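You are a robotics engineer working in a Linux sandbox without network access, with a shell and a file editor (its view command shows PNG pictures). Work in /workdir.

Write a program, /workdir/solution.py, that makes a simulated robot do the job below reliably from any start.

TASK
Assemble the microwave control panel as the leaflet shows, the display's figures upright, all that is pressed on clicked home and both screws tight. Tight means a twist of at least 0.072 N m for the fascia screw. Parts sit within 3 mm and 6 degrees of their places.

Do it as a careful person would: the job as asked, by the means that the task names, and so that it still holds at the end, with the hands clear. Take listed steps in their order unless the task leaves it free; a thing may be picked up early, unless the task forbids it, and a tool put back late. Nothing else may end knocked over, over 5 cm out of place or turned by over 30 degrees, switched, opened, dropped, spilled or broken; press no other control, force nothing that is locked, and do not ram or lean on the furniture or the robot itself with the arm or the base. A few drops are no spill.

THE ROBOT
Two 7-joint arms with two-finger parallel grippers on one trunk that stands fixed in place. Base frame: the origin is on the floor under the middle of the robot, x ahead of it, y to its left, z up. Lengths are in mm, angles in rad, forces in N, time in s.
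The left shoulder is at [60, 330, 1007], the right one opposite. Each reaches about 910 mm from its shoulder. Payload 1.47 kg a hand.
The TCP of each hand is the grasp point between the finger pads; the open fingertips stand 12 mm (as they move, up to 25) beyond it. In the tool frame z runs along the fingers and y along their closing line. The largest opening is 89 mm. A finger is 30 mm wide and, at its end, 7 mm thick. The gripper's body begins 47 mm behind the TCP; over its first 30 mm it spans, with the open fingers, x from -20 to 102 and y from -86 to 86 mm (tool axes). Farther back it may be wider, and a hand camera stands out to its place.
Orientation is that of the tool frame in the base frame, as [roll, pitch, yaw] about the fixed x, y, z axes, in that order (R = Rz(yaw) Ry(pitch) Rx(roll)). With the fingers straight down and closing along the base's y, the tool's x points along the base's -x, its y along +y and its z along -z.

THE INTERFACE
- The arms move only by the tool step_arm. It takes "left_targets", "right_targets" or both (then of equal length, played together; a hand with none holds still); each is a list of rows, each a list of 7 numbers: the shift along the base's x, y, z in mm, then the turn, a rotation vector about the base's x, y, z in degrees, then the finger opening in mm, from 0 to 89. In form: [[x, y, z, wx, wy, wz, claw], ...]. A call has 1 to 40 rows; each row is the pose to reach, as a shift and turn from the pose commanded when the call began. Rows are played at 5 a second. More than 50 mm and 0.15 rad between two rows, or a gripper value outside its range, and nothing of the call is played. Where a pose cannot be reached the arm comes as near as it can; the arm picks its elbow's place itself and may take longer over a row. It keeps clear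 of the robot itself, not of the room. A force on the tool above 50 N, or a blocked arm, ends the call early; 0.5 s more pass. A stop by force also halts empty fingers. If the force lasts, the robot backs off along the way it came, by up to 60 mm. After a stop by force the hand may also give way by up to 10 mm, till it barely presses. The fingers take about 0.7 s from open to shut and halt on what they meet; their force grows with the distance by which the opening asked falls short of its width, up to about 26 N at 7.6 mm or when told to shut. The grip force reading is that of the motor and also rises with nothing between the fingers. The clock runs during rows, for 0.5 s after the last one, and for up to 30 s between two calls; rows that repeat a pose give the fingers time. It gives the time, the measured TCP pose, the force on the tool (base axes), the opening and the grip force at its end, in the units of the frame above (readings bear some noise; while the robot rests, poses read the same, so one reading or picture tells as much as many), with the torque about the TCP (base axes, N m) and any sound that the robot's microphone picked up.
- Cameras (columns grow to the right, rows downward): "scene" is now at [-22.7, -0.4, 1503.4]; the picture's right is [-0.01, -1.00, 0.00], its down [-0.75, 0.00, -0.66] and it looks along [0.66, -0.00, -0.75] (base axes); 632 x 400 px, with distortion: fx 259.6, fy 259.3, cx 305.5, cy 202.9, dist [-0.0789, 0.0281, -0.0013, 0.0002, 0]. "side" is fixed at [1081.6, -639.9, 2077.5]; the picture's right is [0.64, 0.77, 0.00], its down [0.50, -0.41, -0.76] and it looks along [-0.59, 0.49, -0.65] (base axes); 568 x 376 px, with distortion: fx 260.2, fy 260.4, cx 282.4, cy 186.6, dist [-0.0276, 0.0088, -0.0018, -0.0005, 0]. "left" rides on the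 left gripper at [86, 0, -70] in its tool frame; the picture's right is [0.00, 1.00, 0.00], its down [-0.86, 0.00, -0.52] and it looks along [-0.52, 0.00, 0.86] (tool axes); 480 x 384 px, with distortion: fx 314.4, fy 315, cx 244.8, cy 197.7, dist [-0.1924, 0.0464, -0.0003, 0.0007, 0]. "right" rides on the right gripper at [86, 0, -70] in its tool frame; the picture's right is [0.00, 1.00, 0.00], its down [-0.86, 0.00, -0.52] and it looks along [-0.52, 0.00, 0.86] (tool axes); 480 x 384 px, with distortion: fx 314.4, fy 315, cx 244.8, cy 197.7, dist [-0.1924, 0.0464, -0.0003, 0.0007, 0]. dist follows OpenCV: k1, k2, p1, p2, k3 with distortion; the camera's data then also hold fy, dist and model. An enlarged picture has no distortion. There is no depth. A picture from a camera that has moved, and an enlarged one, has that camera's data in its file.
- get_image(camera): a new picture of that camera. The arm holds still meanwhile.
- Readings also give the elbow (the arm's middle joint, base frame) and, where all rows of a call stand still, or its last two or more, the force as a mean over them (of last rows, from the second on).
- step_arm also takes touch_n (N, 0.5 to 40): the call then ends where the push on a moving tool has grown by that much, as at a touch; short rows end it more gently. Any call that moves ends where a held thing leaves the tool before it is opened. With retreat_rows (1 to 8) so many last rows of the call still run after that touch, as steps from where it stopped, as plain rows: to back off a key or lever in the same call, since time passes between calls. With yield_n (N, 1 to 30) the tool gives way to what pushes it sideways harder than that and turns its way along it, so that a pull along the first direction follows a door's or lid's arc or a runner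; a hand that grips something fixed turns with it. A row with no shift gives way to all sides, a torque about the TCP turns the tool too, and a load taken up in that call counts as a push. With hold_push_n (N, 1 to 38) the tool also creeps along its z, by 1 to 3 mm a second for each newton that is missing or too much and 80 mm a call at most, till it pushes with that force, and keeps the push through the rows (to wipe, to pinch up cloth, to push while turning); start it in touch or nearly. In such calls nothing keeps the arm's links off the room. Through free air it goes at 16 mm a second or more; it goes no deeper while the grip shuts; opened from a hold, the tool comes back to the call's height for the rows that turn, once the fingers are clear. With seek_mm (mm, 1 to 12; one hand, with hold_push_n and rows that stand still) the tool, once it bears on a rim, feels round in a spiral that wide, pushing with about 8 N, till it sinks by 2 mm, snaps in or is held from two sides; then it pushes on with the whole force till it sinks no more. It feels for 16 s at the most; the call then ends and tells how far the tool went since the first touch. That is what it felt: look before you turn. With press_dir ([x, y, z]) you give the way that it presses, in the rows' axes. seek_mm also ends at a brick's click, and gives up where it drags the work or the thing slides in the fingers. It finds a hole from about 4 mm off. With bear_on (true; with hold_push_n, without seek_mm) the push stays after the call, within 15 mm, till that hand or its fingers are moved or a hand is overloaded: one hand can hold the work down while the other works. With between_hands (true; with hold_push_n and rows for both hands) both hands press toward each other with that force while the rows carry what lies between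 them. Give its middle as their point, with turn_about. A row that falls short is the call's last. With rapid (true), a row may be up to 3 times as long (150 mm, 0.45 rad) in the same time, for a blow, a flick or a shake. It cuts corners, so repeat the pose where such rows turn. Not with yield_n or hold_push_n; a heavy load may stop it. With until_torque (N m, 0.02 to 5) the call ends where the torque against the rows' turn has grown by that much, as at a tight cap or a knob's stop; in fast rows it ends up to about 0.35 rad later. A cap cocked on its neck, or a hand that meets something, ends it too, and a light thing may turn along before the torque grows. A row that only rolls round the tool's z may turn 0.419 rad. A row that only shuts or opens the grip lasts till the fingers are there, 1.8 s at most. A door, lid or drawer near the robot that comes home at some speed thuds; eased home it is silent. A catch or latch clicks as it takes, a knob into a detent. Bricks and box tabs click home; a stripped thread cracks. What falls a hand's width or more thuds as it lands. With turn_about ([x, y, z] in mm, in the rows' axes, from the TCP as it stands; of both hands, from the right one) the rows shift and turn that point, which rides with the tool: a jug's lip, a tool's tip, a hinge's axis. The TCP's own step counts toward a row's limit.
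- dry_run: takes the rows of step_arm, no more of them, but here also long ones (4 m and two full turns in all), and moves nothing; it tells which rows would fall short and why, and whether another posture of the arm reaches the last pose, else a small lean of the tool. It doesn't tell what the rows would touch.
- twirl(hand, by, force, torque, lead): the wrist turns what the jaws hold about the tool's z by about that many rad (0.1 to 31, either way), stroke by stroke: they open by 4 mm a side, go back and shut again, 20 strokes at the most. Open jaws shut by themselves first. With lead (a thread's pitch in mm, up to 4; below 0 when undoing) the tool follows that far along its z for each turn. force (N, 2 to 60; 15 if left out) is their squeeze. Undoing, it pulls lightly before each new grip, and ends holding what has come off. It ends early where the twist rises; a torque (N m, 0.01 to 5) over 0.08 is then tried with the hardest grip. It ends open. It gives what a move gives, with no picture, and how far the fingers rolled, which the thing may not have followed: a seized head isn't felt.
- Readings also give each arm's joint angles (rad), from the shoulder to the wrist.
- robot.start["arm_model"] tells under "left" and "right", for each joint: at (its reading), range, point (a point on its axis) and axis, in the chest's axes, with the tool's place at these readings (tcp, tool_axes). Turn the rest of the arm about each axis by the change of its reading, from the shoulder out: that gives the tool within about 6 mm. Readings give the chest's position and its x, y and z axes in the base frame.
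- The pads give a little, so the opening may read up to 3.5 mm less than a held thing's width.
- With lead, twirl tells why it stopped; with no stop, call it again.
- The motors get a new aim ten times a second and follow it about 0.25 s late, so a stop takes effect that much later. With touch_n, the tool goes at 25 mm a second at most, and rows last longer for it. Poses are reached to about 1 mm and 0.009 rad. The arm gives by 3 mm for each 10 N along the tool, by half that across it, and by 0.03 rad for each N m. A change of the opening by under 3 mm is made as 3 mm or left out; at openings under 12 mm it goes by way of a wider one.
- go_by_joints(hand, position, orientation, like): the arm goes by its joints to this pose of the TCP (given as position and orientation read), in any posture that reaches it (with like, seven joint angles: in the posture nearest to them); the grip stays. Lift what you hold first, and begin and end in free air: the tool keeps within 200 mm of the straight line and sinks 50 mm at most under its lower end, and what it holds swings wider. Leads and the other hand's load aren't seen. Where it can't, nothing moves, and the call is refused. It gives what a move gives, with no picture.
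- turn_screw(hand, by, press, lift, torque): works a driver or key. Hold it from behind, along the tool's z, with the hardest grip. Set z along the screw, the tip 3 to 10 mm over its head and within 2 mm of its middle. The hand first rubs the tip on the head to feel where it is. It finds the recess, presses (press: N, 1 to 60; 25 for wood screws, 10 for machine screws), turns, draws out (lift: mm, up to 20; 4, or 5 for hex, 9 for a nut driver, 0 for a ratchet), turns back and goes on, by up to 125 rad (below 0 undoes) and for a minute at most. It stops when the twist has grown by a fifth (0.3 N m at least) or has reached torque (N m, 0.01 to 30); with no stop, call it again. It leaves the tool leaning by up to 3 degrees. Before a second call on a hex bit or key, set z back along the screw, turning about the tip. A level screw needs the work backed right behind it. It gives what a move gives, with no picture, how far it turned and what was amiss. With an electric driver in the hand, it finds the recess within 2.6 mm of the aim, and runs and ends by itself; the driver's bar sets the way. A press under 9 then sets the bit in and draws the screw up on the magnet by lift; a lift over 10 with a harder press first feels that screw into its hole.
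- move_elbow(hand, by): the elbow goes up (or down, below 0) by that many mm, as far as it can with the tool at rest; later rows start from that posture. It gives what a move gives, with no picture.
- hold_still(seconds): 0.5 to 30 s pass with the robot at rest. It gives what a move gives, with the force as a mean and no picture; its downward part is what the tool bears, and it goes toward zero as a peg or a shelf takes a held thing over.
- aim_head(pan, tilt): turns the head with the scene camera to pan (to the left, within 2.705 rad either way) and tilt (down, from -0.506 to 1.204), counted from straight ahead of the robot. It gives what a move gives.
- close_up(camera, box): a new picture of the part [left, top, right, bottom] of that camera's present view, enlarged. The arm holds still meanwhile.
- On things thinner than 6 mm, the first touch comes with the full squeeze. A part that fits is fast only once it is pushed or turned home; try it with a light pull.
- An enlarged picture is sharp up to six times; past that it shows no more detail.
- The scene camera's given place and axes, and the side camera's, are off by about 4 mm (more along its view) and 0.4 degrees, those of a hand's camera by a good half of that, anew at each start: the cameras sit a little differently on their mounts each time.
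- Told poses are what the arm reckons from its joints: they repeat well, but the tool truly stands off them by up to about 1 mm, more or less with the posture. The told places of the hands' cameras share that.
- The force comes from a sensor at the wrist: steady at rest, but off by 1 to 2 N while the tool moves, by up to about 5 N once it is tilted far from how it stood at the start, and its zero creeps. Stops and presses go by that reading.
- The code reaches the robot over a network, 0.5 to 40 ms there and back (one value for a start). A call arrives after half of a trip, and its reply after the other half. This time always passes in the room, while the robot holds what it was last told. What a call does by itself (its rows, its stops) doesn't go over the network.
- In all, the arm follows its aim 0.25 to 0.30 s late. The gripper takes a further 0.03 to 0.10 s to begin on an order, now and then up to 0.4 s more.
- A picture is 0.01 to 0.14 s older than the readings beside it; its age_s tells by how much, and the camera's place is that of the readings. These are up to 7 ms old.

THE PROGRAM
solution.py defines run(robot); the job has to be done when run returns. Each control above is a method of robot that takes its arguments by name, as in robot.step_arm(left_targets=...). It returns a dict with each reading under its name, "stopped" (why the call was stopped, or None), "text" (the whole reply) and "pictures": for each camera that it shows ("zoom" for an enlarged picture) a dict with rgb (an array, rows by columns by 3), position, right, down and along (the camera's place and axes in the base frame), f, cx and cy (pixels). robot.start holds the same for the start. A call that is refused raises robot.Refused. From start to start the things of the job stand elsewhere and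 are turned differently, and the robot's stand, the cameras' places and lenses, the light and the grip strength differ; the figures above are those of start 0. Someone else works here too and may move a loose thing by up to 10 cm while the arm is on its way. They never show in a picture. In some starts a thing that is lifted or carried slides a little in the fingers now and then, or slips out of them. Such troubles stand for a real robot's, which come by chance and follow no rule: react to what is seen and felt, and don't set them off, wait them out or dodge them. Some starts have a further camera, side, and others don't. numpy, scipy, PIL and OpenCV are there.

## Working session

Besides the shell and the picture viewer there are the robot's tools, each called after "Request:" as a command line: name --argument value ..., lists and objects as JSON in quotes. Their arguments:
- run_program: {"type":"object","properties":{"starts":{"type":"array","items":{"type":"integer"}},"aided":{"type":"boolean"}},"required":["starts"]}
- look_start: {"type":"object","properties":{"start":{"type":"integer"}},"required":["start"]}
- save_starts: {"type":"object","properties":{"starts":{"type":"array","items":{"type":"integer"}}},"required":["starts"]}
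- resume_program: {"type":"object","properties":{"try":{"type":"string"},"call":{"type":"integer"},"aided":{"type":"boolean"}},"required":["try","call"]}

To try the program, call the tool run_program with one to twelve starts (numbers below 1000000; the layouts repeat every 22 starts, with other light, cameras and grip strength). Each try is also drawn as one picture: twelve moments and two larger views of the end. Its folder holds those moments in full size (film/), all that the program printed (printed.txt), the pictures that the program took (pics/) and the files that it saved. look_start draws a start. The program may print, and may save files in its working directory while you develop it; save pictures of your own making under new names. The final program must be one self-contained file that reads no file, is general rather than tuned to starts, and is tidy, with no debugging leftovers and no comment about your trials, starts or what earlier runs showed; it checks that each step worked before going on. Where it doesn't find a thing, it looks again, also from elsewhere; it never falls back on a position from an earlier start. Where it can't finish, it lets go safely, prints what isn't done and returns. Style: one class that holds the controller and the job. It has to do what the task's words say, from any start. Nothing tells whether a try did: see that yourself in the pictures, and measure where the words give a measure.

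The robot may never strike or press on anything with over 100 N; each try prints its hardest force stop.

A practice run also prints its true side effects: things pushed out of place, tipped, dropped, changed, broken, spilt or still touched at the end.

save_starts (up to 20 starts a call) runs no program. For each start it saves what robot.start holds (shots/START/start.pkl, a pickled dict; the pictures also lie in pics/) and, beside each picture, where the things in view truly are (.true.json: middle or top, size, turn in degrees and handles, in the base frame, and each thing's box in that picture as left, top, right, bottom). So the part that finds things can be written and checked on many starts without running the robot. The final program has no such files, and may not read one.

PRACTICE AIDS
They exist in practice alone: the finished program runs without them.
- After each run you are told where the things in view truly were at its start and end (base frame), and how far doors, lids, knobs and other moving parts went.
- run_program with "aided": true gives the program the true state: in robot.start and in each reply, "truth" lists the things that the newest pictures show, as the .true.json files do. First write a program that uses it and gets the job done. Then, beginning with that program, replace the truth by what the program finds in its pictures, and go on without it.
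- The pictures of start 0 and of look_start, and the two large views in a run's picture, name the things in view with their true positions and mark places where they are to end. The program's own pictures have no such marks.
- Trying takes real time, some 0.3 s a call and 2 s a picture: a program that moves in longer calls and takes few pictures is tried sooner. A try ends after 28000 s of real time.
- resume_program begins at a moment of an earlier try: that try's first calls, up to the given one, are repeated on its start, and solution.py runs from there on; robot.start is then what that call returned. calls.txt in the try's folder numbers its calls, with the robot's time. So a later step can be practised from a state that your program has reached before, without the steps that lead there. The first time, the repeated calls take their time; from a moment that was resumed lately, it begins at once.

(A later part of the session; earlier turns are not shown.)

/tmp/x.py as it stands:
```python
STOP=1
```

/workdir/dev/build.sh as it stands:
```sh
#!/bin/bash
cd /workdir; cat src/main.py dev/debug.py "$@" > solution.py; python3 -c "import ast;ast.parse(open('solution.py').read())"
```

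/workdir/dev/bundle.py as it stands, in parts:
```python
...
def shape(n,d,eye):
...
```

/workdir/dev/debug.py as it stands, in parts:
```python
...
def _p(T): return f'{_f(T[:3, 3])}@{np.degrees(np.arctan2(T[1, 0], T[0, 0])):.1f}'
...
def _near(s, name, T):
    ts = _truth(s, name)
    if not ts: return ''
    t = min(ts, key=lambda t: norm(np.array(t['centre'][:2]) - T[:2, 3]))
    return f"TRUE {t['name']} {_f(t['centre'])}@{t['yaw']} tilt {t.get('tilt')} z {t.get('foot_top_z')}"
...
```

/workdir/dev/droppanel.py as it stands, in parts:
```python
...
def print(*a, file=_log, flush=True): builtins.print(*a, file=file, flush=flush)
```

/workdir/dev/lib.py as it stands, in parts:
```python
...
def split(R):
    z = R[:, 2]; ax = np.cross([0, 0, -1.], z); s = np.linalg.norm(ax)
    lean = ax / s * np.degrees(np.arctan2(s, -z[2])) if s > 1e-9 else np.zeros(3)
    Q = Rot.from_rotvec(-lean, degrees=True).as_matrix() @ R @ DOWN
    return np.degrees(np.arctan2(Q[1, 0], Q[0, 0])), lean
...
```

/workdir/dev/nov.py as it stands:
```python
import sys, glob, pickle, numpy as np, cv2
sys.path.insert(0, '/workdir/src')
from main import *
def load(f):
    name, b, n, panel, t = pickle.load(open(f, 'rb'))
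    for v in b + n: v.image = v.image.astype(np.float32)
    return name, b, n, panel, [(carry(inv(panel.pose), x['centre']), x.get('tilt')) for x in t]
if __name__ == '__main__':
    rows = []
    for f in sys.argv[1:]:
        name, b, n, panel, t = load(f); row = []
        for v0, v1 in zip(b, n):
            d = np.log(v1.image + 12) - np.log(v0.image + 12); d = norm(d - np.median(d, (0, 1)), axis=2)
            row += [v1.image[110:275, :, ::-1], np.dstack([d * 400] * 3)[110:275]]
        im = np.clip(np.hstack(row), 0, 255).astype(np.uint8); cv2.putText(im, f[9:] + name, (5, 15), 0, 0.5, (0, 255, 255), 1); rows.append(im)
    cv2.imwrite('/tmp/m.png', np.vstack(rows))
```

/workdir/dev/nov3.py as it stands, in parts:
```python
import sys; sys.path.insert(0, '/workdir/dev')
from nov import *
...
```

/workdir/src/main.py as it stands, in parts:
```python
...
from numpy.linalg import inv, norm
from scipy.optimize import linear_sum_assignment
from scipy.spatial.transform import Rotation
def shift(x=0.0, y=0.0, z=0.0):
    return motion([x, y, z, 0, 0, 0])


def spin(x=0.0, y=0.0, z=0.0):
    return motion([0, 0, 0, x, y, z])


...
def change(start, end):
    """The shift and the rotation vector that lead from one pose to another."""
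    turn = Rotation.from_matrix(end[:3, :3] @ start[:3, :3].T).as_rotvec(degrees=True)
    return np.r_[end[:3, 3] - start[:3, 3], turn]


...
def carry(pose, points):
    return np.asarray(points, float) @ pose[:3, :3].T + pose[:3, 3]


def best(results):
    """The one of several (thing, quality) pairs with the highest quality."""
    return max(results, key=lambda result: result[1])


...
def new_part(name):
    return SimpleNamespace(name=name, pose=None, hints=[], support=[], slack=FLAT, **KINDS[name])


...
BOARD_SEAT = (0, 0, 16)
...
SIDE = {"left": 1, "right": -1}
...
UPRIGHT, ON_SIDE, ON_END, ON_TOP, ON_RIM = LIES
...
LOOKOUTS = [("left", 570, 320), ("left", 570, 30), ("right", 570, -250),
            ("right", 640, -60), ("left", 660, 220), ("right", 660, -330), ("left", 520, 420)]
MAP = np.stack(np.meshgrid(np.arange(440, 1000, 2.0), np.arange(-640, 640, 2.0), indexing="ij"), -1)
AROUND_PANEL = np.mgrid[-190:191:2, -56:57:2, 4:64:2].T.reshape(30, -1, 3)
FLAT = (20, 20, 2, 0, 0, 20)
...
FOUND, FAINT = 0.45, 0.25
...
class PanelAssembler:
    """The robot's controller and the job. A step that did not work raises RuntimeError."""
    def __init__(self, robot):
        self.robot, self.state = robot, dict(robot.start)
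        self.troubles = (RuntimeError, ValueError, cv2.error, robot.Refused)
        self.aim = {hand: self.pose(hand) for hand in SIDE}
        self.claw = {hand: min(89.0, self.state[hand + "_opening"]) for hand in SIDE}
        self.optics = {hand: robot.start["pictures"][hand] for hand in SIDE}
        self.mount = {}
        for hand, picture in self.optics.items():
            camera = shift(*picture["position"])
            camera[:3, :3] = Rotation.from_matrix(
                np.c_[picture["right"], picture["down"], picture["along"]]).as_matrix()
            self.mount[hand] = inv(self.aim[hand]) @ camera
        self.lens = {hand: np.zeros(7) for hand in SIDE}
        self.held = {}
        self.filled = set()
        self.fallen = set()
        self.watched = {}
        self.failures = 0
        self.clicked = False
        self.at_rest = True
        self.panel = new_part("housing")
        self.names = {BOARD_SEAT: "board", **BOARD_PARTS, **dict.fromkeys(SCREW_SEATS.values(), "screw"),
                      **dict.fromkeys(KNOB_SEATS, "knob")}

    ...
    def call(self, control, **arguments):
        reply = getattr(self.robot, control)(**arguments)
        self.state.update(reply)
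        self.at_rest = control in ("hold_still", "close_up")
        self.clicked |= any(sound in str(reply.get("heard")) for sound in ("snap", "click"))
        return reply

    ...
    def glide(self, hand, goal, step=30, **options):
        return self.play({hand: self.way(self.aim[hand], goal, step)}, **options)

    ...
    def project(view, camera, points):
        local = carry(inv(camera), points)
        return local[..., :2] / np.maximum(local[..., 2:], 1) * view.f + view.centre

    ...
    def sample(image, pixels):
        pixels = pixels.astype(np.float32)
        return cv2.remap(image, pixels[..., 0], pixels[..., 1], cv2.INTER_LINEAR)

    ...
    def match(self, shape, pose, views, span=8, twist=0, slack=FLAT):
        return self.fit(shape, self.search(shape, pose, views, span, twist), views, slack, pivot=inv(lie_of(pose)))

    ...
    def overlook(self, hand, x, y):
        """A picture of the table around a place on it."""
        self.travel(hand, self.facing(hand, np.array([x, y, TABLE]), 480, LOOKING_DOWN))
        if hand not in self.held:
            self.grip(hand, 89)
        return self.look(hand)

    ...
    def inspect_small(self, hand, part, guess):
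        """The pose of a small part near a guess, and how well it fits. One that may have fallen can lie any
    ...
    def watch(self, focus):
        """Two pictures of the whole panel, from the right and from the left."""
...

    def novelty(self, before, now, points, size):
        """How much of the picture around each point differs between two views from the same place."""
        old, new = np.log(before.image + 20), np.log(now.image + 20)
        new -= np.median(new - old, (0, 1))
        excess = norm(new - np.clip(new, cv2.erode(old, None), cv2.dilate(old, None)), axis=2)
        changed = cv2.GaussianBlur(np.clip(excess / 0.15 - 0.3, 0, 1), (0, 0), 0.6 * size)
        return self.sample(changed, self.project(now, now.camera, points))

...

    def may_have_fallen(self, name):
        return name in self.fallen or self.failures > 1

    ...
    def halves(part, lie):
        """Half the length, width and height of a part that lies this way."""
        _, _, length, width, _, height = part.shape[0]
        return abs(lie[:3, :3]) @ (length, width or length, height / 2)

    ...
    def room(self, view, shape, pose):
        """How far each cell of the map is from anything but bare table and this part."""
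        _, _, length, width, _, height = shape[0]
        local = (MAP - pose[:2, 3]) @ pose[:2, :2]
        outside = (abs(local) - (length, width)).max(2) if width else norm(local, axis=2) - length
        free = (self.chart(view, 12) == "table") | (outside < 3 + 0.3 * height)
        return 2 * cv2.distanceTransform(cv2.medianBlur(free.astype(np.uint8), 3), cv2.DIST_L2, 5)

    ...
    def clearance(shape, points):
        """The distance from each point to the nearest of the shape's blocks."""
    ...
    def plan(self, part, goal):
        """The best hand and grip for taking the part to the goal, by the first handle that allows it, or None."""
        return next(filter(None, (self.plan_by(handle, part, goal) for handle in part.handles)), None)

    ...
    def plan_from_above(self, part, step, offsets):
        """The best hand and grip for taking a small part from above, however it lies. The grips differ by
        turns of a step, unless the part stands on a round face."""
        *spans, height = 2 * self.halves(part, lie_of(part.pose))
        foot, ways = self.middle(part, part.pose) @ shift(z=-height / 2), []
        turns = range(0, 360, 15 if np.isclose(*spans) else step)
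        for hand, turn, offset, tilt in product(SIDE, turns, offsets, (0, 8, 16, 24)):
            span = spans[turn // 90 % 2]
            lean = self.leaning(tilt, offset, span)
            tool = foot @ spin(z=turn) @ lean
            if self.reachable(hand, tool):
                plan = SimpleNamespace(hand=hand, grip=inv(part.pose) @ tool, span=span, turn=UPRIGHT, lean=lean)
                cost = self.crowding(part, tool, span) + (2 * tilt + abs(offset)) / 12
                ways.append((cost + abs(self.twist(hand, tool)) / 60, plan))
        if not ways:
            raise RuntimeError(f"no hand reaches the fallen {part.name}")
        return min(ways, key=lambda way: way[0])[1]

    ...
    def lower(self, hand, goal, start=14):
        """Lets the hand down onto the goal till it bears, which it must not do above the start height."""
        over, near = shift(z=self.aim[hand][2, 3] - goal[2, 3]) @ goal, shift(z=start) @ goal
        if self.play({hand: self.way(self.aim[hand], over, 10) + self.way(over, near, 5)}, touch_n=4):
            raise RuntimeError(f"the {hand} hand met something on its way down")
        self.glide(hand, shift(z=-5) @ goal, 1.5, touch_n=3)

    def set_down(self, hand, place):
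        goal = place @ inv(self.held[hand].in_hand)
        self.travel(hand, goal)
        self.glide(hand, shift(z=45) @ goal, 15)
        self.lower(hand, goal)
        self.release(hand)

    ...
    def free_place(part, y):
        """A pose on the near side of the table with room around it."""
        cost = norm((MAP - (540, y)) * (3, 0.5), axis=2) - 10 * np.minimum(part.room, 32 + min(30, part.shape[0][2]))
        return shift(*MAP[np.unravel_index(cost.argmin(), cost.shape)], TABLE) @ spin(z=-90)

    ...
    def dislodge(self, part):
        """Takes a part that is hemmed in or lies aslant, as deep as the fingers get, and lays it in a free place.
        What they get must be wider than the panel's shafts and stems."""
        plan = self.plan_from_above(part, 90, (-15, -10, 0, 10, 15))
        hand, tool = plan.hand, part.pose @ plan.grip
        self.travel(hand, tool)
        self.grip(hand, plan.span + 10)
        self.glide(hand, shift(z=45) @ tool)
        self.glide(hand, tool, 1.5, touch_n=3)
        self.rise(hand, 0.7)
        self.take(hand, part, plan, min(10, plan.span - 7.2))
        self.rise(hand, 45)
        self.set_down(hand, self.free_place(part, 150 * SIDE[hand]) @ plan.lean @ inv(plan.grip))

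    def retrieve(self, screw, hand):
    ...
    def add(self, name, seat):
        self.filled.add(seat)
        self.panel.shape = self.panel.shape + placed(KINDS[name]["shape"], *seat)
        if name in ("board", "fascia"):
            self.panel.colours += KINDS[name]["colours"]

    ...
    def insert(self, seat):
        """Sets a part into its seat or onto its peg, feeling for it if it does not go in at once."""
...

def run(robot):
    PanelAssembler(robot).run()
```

View /tmp/m.png

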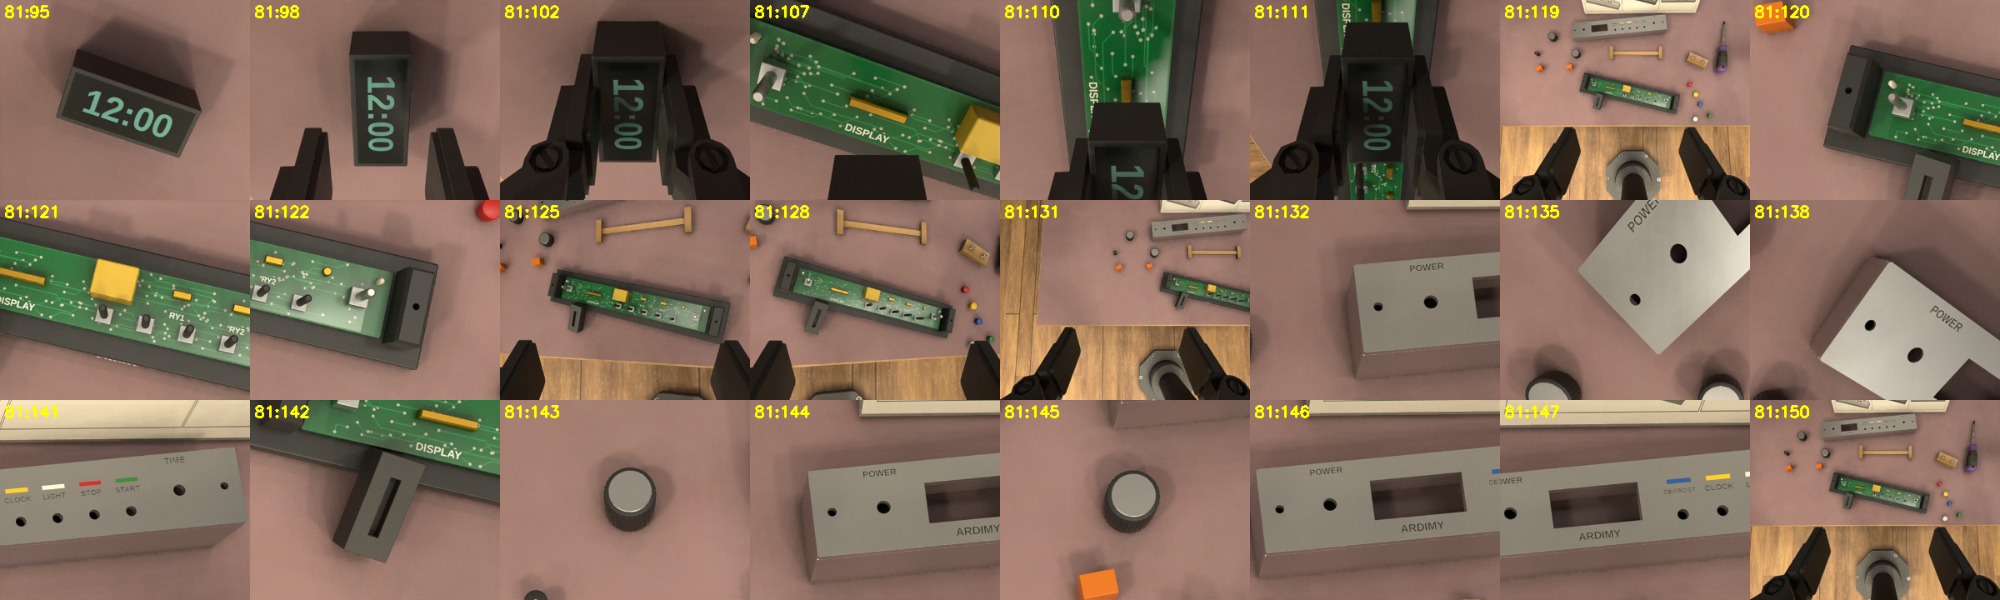

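View /tmp/m2.png

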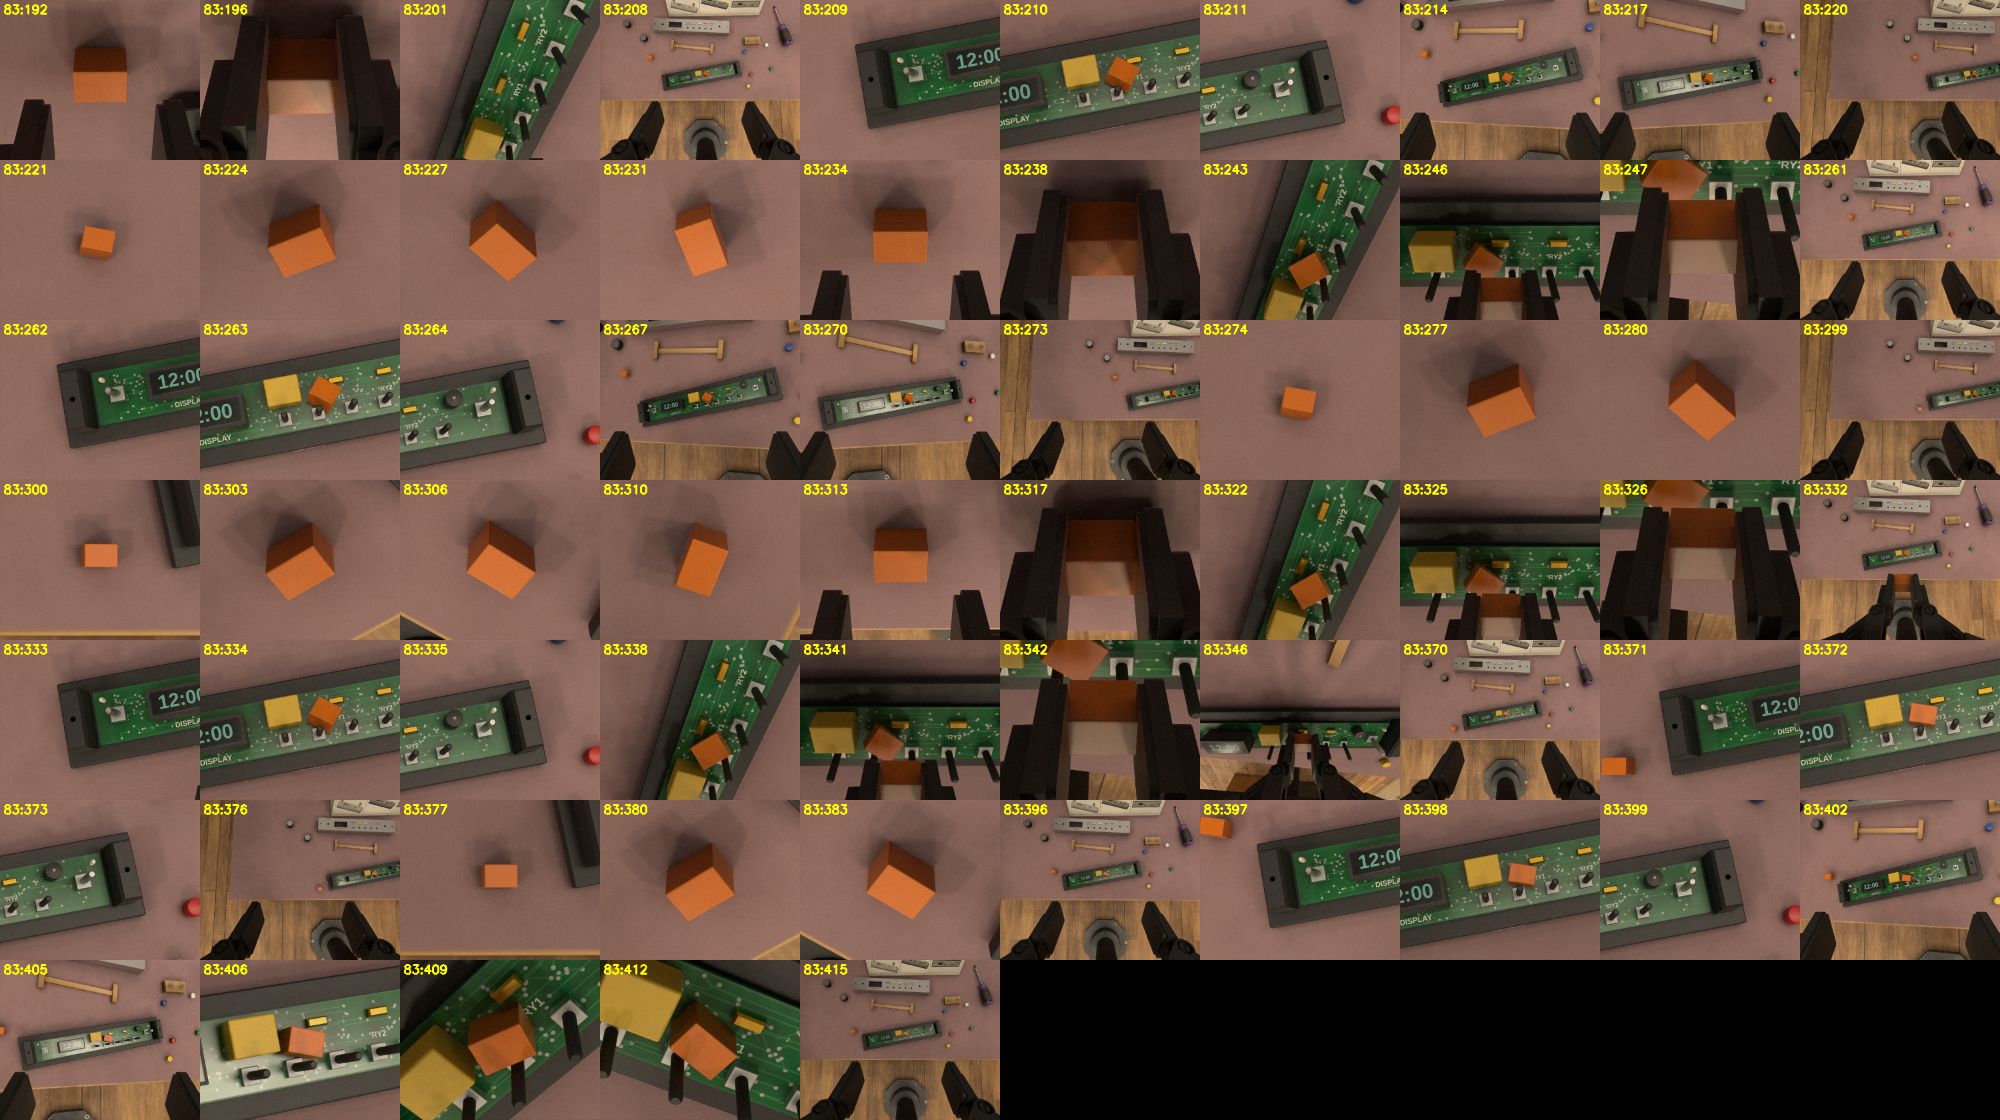

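```bash
cd /workdir && ls runs/108_start83/pics | sed -n 3,6p; cat runs/108_start83/pics/$(ls runs/108_start83/pics | grep zoom.json | head -1) | tr -d ' \n' | cut -c1-500; echo; awk '$1>=168 && $1<=190' runs/108_start83/calls.txt | grep close_up | tr '\n' ' '; echo; awk '$1>=78 && $1<=95' runs/108_start81/calls.txt | grep close_up | tr '\n' ' '
cat > dev/nov4.py <<'EOF'
import sys, glob, json; sys.path.insert(0, '/workdir/src')
from main import *
def view(run, call):
    calls = [int(l.split()[0]) for l in open(f'/workdir/runs/{run}/calls.txt') if 'close_up' in l]
    fs = sorted(glob.glob(f'/workdir/runs/{run}/pics/*_zoom.png'), key=lambda f: int(f.split('/')[-1].split('_')[0]))
    f = fs[calls.index(call)]; j = json.load(open(f[:-3] + 'json')); im = cv2.imread(f)[..., ::-1].astype(np.float32)
    im *= 140 / np.percentile(im.mean(2), 90); cam = shift(*j['position']); cam[:3, :3] = Rotation.from_matrix(np.c_[j['right'], j['down'], j['along']]).as_matrix()
    return SimpleNamespace(image=cv2.GaussianBlur(im, (0, 0), 0.5), camera=cam, f=j['f'], centre=np.array([j['cx'], j['cy']]), blockers=[], jolt=np.zeros(3))
EOF
```

```text
000_right.json
000_right.png
000_scene.json
000_scene.png
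{"position":[528.8,30.8,1218.2],"right":[-0.0031,-1.0,-0.0013],"down":[-0.9964,0.0033,-0.0848],"along":[0.0848,0.001,-0.9964],"f":257.0,"cx":246.3,"cy":197.9,"age_s":0.022}

178 241.6 s close_up 181 244.4 s close_up 184 246.8 s close_up 185 247.4 s close_up 189 252.2 s close_up 
84 116.6 s close_up 87 119.3 s close_up 90 121.7 s close_up 91 122.5 s close_up 95 127.4 s close_up 
```

```bash
cd /workdir && cat > /tmp/t.py <<'EOF'
import sys; sys.path.insert(0, '/workdir/dev')
from nov4 import *
from scipy.ndimage import maximum_filter
ims = []
for run, b, n, pose, name, extra in (('108_start83', (178, 181), (214, 217), shift(601, 34, 740) @ spin(z=-79), 'relay', [((-70, 0, 17.6), 'display'), ((103, 12, 17.6), 'buzzer')]),
                              ('108_start83', (178, 181), (267, 270), shift(601, 34, 740) @ spin(z=-79), 'relay', [((-70, 0, 17.6), 'display'), ((103, 12, 17.6), 'buzzer')]),
                              ('108_start81', (84, 87), (125, 128), shift(608, 29, 740) @ spin(z=-103), 'display', [])):
    P = PanelAssembler.__new__(PanelAssembler); P.panel = new_part('housing'); P.filled = set(); P.add('board', BOARD_SEAT)
    for s, nm in extra: P.add(nm, s)
    b, n = [view(run, c) for c in b], [view(run, c) for c in n]
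    old, new = (P.match(P.panel.shape, pose, v) for v in (b, n))
    print(np.round(change(old[0], new[0]), 2), old[1], new[1])
    size = P.halves(new_part(name), UPRIGHT)[1]
    score = np.prod([P.novelty(*pair, carry(new[0], AROUND_PANEL), size) for pair in zip(b, n)], 0)
    S = score.reshape(30, 57, 191); pk = (S == maximum_filter(S, 13)) & (S > 0.05)
    for c, s in sorted(zip(AROUND_PANEL.reshape(30, 57, 191, 3)[pk].tolist(), S[pk]), key=lambda x: -x[1])[:5]: print('  ', c, round(float(s), 3), P.clearance(P.panel.shape, np.array([c])).round(1))
    ims.append(np.hstack([v.image[100:285, :, ::-1] for v in b + n]))
cv2.imwrite('/tmp/m.png', np.clip(np.vstack(ims) * 1.3, 0, 255).astype(np.uint8))
EOF
python3 /tmp/t.py
```

```text
[-0.08  0.04 -0.03  0.    0.   -0.  ] 0.7120662040732764 0.6981044173789156
   [-190, 56, 16] 0.996 [25.]
   [16, 2, 28] 0.982 [10.4]
[ 0.11  0.04  0.19  0.    0.   -0.02] 0.7120662040732764 0.7054082277241792
   [-190, 56, 14] 0.997 [24.6]
   [16, 2, 28] 0.983 [10.4]
[ 0.21  0.18  0.6   0.    0.   -0.01] 0.7053641918129104 0.6638854394164336
   [-92, -56, 4] 0.997 [20.]
```

View /tmp/m.png

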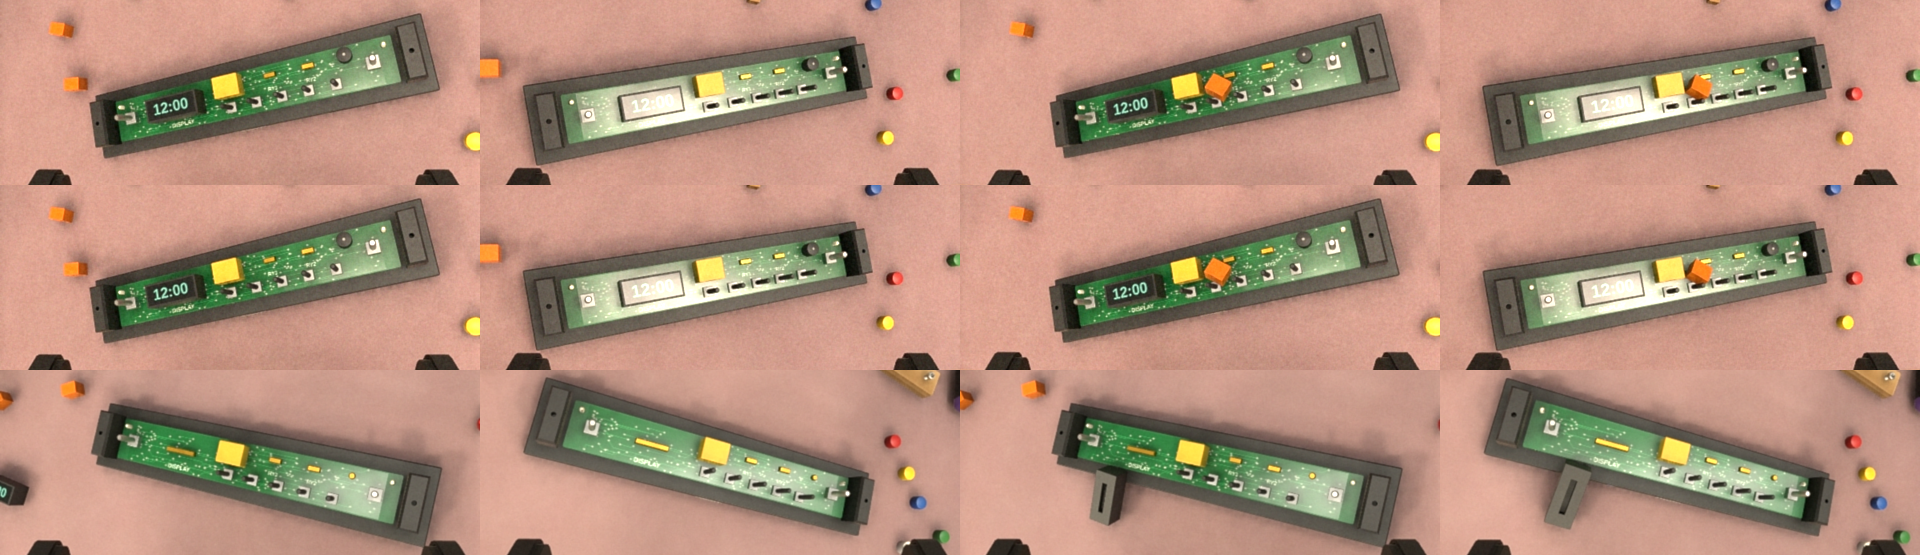

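```bash
cd /workdir && python3 - <<'EOF'
s = open('src/main.py').read()
a = s.index('    def novelty(self'); b = s.index('    def may_have_fallen(self, name):')
new = '''    def novelty(self, before, now, panel, size):
        """How much of the picture differs around each cell near the panel, between two views from one place."""
        old, new = np.log(before.image + 20), np.log(now.image + 20)
        new -= np.median(new - old, (0, 1))
        excess = norm(new - np.clip(new, cv2.erode(old, None), cv2.dilate(old, None)), axis=2)
        changed = cv2.GaussianBlur(np.clip(excess / 0.15 - 0.3, 0, 1), (0, 0), 0.6 * size)
        return np.array([self.sample(changed, self.project(now, inv(panel) @ now.camera, layer)) for layer in CELLS])

    def newcomer(self, part, before, views, panel):
        """The rough pose of a part that is new in the pictures and lies on the panel or leans on it, or None."""
        length, width, _ = self.halves(part, UPRIGHT)
        score = np.prod([self.novelty(*pair, panel, width) for pair in zip(before, views)], 0)
        score[score > 0.03] *= self.clearance(self.panel.shape, CELLS[score > 0.03]) > 0
        patches, _ = ndimage.label(score > 0.03)
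        while score.max() > 0.1:
            patch = patches == patches.flat[score.argmax()]
            cells, weights, score = CELLS[patch], score[patch], score * ~patch
            middle = np.average(cells, 0, weights)
            if (abs(middle[:2]) < np.add(self.panel.shape[0][2:4], length - 2)).all():
                axis = np.angle(weights @ ((cells - middle) @ (1, 1j, 0)) ** 2, deg=True) / 2
                column = np.linspace(middle, middle * (1, 1, 0), 100)
                foot = column[np.argmax(np.r_[self.clearance(self.panel.shape, column[:-1]), 0] < 0.3)]
                return panel @ shift(*foot) @ spin(z=axis)
        return None

    def find_on_panel(self, name, focus, before):
        """The part, if the panel has stayed in place since it was watched and the part has fallen onto it."""
        part, views = new_part(name), self.watch(focus)
        old, panel = (self.match(self.panel.shape, self.panel.pose, pair)[0] for pair in (before, views))
        guess = self.newcomer(part, before, views, panel)
        if guess is None or norm(change(old, panel) * (1, 1, 0, 0, 0, 3)) > 1.5:
            return None
        pose, quality = self.inspect_small("left", part, guess)
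        loose = self.clearance(self.panel.shape, carry(inv(panel), [self.middle(part, pose)[:3, 3]]))[0] > -1
        part.pose = pose if loose and quality > FAINT else guess
        part.room = self.room(self.overlook(*LOOKOUTS[1]), part.shape, part.pose)
        return part

'''
s = s[:a] + new + s[b:]
s = s.replace('AROUND_PANEL = np.mgrid[-190:191:2, -56:57:2, 4:64:2].T.reshape(30, -1, 3)', 'CELLS = np.mgrid[-210:211:2, -90:91:2, 2:70:2].T')
s = s.replace('from scipy.optimize', 'from scipy import ndimage\nfrom scipy.optimize')
open('src/main.py', 'w').write(s)
EOF
cat > dev/nov5.py <<'EOF'
import sys; sys.path.insert(0, '/workdir/dev')
from nov import *
from nov4 import view
from multiprocessing import Pool
import pickle
def one(f):
    name, b, n, panel, t = load(f); raw = pickle.load(open(f, 'rb'))[4]
    P = PanelAssembler.__new__(PanelAssembler); P.panel = panel
    g = P.newcomer(new_part(name), b, n, panel.pose)
    t = [(p, tl, r['yaw'], r.get('foot_top_z')) for (p, tl), r in zip(t, raw) if P.clearance(panel.shape, p[None])[0] > -3]
    on = [x for x in t if abs(x[0][0]) < 178 and abs(x[0][1]) < 38 and x[0][2] > 14]
    if g is None: return f[5:], name, None, on
    l = inv(panel.pose) @ g; x = min(t, key=lambda x: norm(x[0][:2] - l[:2, 3]))
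    return f[5:], name, np.r_[l[:2, 3] - x[0][:2], g[2, 3] - x[3][0], (np.degrees(np.arctan2(g[1, 0], g[0, 0])) - x[2] + 90) % 180 - 90], x
if __name__ == '__main__':
    res = Pool(4).map(one, sorted(glob.glob('runs/107_*/nov*.pkl')))
    for f, name, e, x in res:
        if e is None:
            if x: print('MISS', f, name, np.round(x[0][0]))
        elif norm(e[:2]) > 3 or abs(e[2]) > 2 or name in ('display', 'relay') or name == 'screw' and x[1] > 50: print(f[4:-4], name[:7], np.round(e).astype(int), np.round(x[0]).astype(int), x[1])
    print(len(res), np.percentile([norm(r[2][:2]) for r in res if r[2] is not None], (50, 75, 90)))
    for run, b, n, pose, name, extra in (('108_start83', (178, 181), (214, 217), shift(601, 34, 740) @ spin(z=-79), 'relay', [((-70, 0, 17.6), 'display'), ((103, 12, 17.6), 'buzzer')]),
                              ('108_start81', (84, 87), (125, 128), shift(608, 29, 740) @ spin(z=-103), 'display', [])):
        P = PanelAssembler.__new__(PanelAssembler); P.panel = new_part('housing'); P.filled = set(); P.add('board', BOARD_SEAT)
        for s, nm in extra: P.add(nm, s)
        b, n = [view(run, c) for c in b], [view(run, c) for c in n]
        p = P.match(P.panel.shape, pose, n)[0]; g = P.newcomer(new_part(name), b, n, p)
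        print(run, g is not None and (np.round((pose @ inv(p) @ g)[:3, 3]), np.degrees(np.arctan2(g[1, 0], g[0, 0])).round()))
EOF
python3 dev/nov5.py
```

```text
start0/nov0235 display [  3   2 -12   7] [-145    7   48] 40
start0/nov0262 display [  4   1 -13   3] [-143    7   47] 24
start0/nov0294 display [  3   2 -15  -2] [-142    8   48] 17
start0/nov0400 display [  3   3 -15  -1] [-142    9   48] 17
start0/nov0506 buzzer [-196  -57   18  -43] [54 45  7] 180
start0/nov0833 buzzer [ 55 -10  18 -66] [-199    2    7] 180
start1/nov0122 display [-80  80   0 -86] [-116  -83   12] 90
start1/nov0194 display [-184   71    0   44] [-12 -74  12] 90
start1/nov0379 buzzer [ 1  1  3 50] [-140    5   25] 90
start11/nov0476 white b [-27 -16   0   7] [159  14  48] 0
start11/nov0879 knob [ 3 -1  2 47] [111  -3  56] 23
start12/nov0528 white b [ -2  -1   3 -15] [ 68 -20  50] 90
start12/nov0970 knob [-10  -2  -3  67] [126   1  53] 0
start13/nov0132 display [ 5  4  0 10] [-133  -19   42] 31
start13/nov0165 display [ 5  4  0 10] [-131  -18   42] 30
start13/nov0187 display [9 2 0 3] [-139  -55   12] 90
start13/nov0856 relay [-2  0  0 89] [19  2 28] 90
start13/nov0890 relay [-3  1  0 70] [18  1 28] 90
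start14/nov0233 screw [  1   1   3 -24] [-132    2   50] 37
start14/nov0259 screw [  3   1   4 -58] [-129    6   45] 80
start14/nov0282 screw [-18  -4  -4 -42] [-151    9   45] 80
start2/nov0378 blue bu [127  77  11  19] [-10 -49   8] 90
start2/nov0816 knob [ 1  3  2 47] [-144    4   55] 21
start2/nov0848 knob [-1  3  0 57] [-151  -21   50] 0
start3/nov0233 screw [ 0 -1  4 88] [-153    8   45] 80
start3/nov0384 blue bu [-2  0  3 17] [ 83 -22  50] 90
start3/nov0613 white b [-15   6   3 -12] [ 45 -47   8] 90
start4/nov0949 knob [-1  3  0 79] [116  18  50] 0
67 [ 2.06002908  3.70456844 24.93384753]
108_start83 (array([605.,  18., 758.]), np.float64(-100.0))
108_start81 (array([575., 129., 740.]), np.float64(-53.0))
```

```bash
cd /workdir && cat > /tmp/t.py <<'EOF'
import sys; sys.path.insert(0, '/workdir/dev')
from nov import *
rows = []
for f in ('start11/nov0476', 'start2/nov0378', 'start3/nov0613', 'start12/nov0970'):
    name, b, n, panel, t = load(f'runs/107_{f}.pkl'); P = PanelAssembler.__new__(PanelAssembler); P.panel = panel
    width = P.halves(new_part(name), UPRIGHT)[1]
    score = np.prod([P.novelty(*pair, panel.pose, width) for pair in zip(b, n)], 0)
    pk = (score == ndimage.maximum_filter(score, 9)) & (score > 0.06)
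    print(f, [(c, round(float(s), 2), round(float(P.clearance(panel.shape, np.array([c]))[0]))) for c, s in sorted(zip(CELLS[pk].tolist(), score[pk]), key=lambda x: -x[1])[:4]])
    row = []
    for v0, v1 in zip(b, n):
        old, new = np.log(v0.image + 20), np.log(v1.image + 20); new -= np.median(new - old, (0, 1))
        d = norm(new - np.clip(new, cv2.erode(old, None), cv2.dilate(old, None)), axis=2)
        row += [v1.image[115:270, :, ::-1], np.dstack([255 * np.clip(d / 0.15 - 0.3, 0, 1)] * 3)[115:270]]
    rows.append(np.clip(np.hstack(row), 0, 255).astype(np.uint8))
cv2.imwrite('/tmp/m.png', np.vstack(rows))
EOF
python3 /tmp/t.py
```

```text
start11/nov0476 [([154, 14, 42], 0.67, 0), ([160, -12, 2], 0.35, 1), ([110, -16, 42], 0.28, 0), ([102, -16, 2], 0.24, 1)]
start2/nov0378 [([-10, -48, 2], 0.93, 12), ([126, 26, 46], 0.1, 4), ([148, 32, 12], 0.08, 1), ([176, -40, 68], 0.07, 30)]
start3/nov0613 [([44, -46, 4], 0.75, 10), ([-14, 10, 44], 0.08, 2), ([-84, 14, 34], 0.07, -8), ([-68, 10, 64], 0.07, 22)]
start12/nov0970 [([110, -2, 50], 0.42, 8), ([140, 8, 2], 0.26, 1)]
```

View /tmp/m.png

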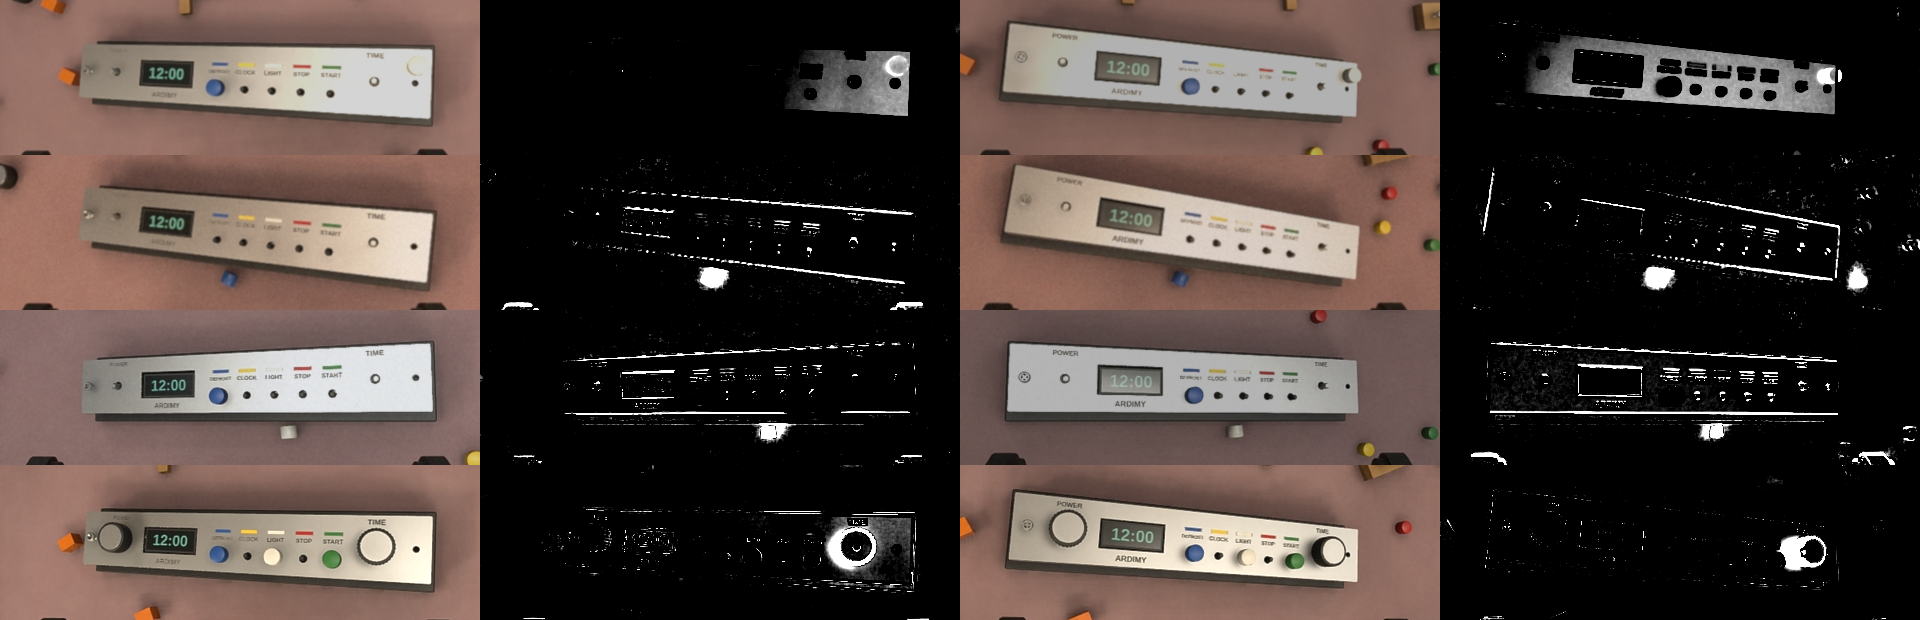

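```bash
cd /workdir && python3 - <<'EOF'
s = open('src/main.py').read()
s = s.replace('''        new -= np.median(new - old, (0, 1))
        excess''', '''        new -= np.median(new - old, (0, 1))
        old, new = np.minimum(old, new.max((0, 1))), np.minimum(new, old.max((0, 1)))
        excess''')
old = s[s.index('        score[score > 0.03] *='):s.index('                axis = np.angle(')]
new = '''        score[score > 0.05] *= self.clearance(self.panel.shape, CELLS[score > 0.05]) > 0
        while score.max() > 0.14:
            patches, _ = ndimage.label(score > 0.4 * score.max())
            patch = patches == patches.flat[score.argmax()]
            cells, weights = CELLS[patch], score[patch]
            middle = np.average(cells, 0, weights)
            if (abs(middle[:2]) < np.add(self.panel.shape[0][2:4], (3, length - 2))).all():
'''
s = s.replace(old, new)
s = s.replace('''                return panel @ shift(*foot) @ spin(z=axis)
''', '''                return panel @ shift(*foot) @ spin(z=axis)
            score[:, ndimage.binary_dilation(patch.any(0), iterations=int(width))] = 0
''')
s = s.replace('-90:91:2, 2:70:2]', '-90:91:2, 4:70:2]')
open('src/main.py', 'w').write(s)
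EOF
python3 dev/nov5.py
```

```text
start0/nov0235 display [  4   2 -12   7] [-145    7   48] 40
start0/nov0262 display [  4   1 -13   3] [-143    7   47] 24
start0/nov0294 display [  3   1 -15   1] [-142    8   48] 17
start0/nov0400 display [  4   2 -15   3] [-142    9   48] 17
start0/nov0833 buzzer [ 53 -12  11 -87] [-199    2    7] 180
start1/nov0379 buzzer [ 0  1  3 69] [-140    5   25] 90
start11/nov0476 white b [-7 -2  0 68] [159  14  48] 0
start12/nov0528 white b [ -2  -1   3 -20] [ 68 -20  50] 90
start12/nov0970 knob [-15  -3  -3 -27] [126   1  53] 0
start13/nov0132 display [5 3 0 6] [-133  -19   42] 31
start13/nov0165 display [5 3 0 6] [-131  -18   42] 30
start13/nov0187 display [9 2 0 4] [-139  -55   12] 90
start13/nov0856 relay [-2  0  0 87] [19  2 28] 90
start13/nov0890 relay [-3  1  0 70] [18  1 28] 90
start14/nov0233 screw [  1   1   3 -24] [-132    2   50] 37
start14/nov0259 screw [  3   1   4 -57] [-129    6   45] 80
start14/nov0282 screw [-16  -2   0  38] [-151    9   45] 80
start15/nov0873 knob [ 6 -6  0 -6] [-148   17   50] 0
start2/nov0848 knob [ 2  4  0 60] [-151  -21   50] 0
start3/nov0233 screw [-1  0  4 88] [-153    8   45] 80
start3/nov0384 blue bu [-1  0  3 21] [ 83 -22  50] 90
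start3/nov1007 knob [  2   3   0 -88] [-133   21   50] 0
start4/nov0949 knob [-2  2  0 83] [116  18  50] 0
67 [2.20872532 3.5104757  6.83181316]
108_start83 (array([605.,  18., 758.]), np.float64(-99.0))
108_start81 (array([574., 129., 740.]), np.float64(-58.0))
```

```bash
cd /workdir && cat > dev/nov6.py <<'EOF'
import sys; sys.path.insert(0, '/workdir/dev')
from nov import *
from nov4 import view
from multiprocessing import Pool
import pickle, time
def case(f):
    P = PanelAssembler.__new__(PanelAssembler)
    if f == '81':
        pose = shift(608, 29, 740) @ spin(z=-103); P.panel = new_part('housing'); P.filled = set(); P.add('board', BOARD_SEAT)
        b, n = [view('108_start81', c) for c in (84, 87)], [view('108_start81', c) for c in (125, 128)]
        p = P.match(P.panel.shape, pose, n)[0]; name = 'display'; tr = (carry(p @ inv(pose), (579, 136, 759)), 162, 167)
    else:
        name, b, n, P.panel, t = load(f'runs/107_{f}.pkl'); r = pickle.load(open(f'runs/107_{f}.pkl', 'rb'))[4][0]; tr = (r['centre'], r['yaw'], r['tilt']); p = P.match(P.panel.shape, P.panel.pose, n)[0]
    part = new_part(name); g = P.newcomer(part, b, n, p); t0 = time.time()
    for v in n: v.blockers.append((P.panel.shape, p))
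    h = part.shape[0][5] / 2
    res = [P.match(part.shape, g @ spin(z=yaw) @ shift(z=h + lift) @ spin(y=pitch) @ shift(z=-h), n, 12, 15, (20, 20, 6, 15, 15, 20)) for yaw, pitch, lift in product((-30, 0, 30), (-24, 0, 24), (0, 8, 16))]
    out = []
    for pose, q in sorted(res, key=lambda r: -r[1])[:2]:
        out.append(f"q {q:.2f} err {np.round(carry(pose, (0, 0, h)) - tr[0]).astype(int)} yaw {(np.degrees(np.arctan2(pose[1, 0], pose[0, 0])) - tr[1] + 90) % 180 - 90:.0f} tilt {np.degrees(np.arccos(pose[2, 2])):.0f}")
    return f'{f} true tilt {tr[2]} | ' + ' | '.join(out) + f' {time.time() - t0:.0f}s'
if __name__ == '__main__':
    print('\n'.join(Pool(4).map(case, ['81', 'start0/nov0235', 'start0/nov0262', 'start0/nov0294', 'start13/nov0132', 'start13/nov0187'])))
EOF
python3 dev/nov6.py
```

```text
81 true tilt 167 | q 0.66 err [-1 -1  0] yaw -1 tilt 17 | q 0.43 err [-5  0 -7] yaw -2 tilt 16 26s
start0/nov0235 true tilt 40 | q 0.48 err [ 0 -4  0] yaw -0 tilt 3 | q 0.40 err [-1 -4 -9] yaw 0 tilt 4 25s
start0/nov0262 true tilt 24 | q 0.36 err [ 0 -4 -2] yaw 1 tilt 6 | q 0.33 err [-3 -4  2] yaw 1 tilt 23 23s
start0/nov0294 true tilt 17 | q 0.45 err [ -2   3 -10] yaw 0 tilt 7 | q 0.38 err [ 0 -3 -3] yaw -1 tilt 6 24s
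start13/nov0132 true tilt 31 | q 0.60 err [0 1 0] yaw -0 tilt 31 | q 0.59 err [1 1 0] yaw -0 tilt 31 13s
start13/nov0187 true tilt 90 | q 0.44 err [ 0 -7 11] yaw -1 tilt 30 | q 0.44 err [  0 -10  16] yaw -1 tilt 30 12s
```

```bash
cd /workdir && python3 - <<'EOF'
s = open('src/main.py').read()
old = s[s.index('    def find_on_panel(self'):s.index('    def may_have_fallen(self, name):')]
new = '''    def leaning_pose(self, part, guess, views):
        """The level pose that has the middle and the direction of a long part that lies aslant near a guess."""
        half = shift(z=part.shape[0][5] / 2)
        trials = [guess @ shift(z=lift) @ spin(z=yaw) @ half @ spin(y=pitch) @ inv(half)
                  for lift, yaw, pitch in product((0, 8, 16), (-30, 0, 30), (-24, 0, 24))]
        pose = best(self.match(part.shape, trial, views, 12, 15, LEANING) for trial in trials)[0] @ half
        return shift(*pose[:3, 3]) @ spin(z=np.angle(complex(*pose[:2, 0]), deg=True)) @ inv(half)

    def find_on_panel(self, name, focus, before):
        """The part, if the panel has stayed in place since it was watched and the part has fallen onto it."""
        part, views = new_part(name), self.watch(focus)
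        old, panel = (self.match(self.panel.shape, self.panel.pose, pair)[0] for pair in (before, views))
        guess = self.newcomer(part, before, views, panel)
        if guess is None or norm(change(old, panel) * (1, 1, 0, 0, 0, 3)) > 1.5:
            return None
        for view in views:
            view.blockers.append((self.panel.shape, panel))
        part.pose, quality = self.inspect_small("left", part, guess)
        middle = carry(inv(panel), [self.middle(part, part.pose)[:3, 3]])
        if quality < FAINT or self.clearance(self.panel.shape, middle)[0] < -1:
            part.pose = self.leaning_pose(part, guess, views) if name == "display" else guess
        part.room = self.room(self.overlook(*LOOKOUTS[1]), part.shape, part.pose)
        return part

'''
s = s.replace(old, new)
s = s.replace('NUDGE = ', 'LEANING = (20, 20, 6, 15, 15, 20)\nNUDGE = ')
s = s.replace('''    def set_down(self, hand, place):
''', '''    def set_down(self, hand, place, start=14):
''').replace('''        self.glide(hand, shift(z=45) @ goal, 15)
        self.lower(hand, goal)
''', '''        self.glide(hand, shift(z=45) @ goal, 15)
        self.lower(hand, goal, start)
''')
s = s.replace('''        self.set_down(hand, self.free_place(part, 150 * SIDE[hand]) @ plan.lean @ inv(plan.grip))
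''', '''        part.pose = self.free_place(part, 150 * SIDE[hand]) @ plan.lean @ inv(plan.grip)
        self.set_down(hand, part.pose, 35)
''')
s = s.replace('(2 * tilt + abs(offset)) / 12', '(2 * tilt + abs(offset) + span) / 12')
open('src/main.py', 'w').write(s)
d = open('dev/droppanel.py').read()
open('dev/novlog.py', 'w').write(d[:d.index('def run(robot):')] + "\n_wrap('newcomer', lambda s, r, p, b, v, panel: 'none' if r is None else _p(inv(panel) @ r))\n_wrap('leaning_pose', lambda s, r, p, *a: _p(r) + _near(s, p.name, r))\n")
EOF
awk 'length>120' src/main.py; echo "STOP = 6" > /tmp/x.py; dev/build.sh dev/novlog.py /tmp/x.py; grep -n "def leaning" src/main.py
```

```text
767:    def leaning_pose(self, part, guess, views):
931:    def leaning(self, tilt, offset, span):
```

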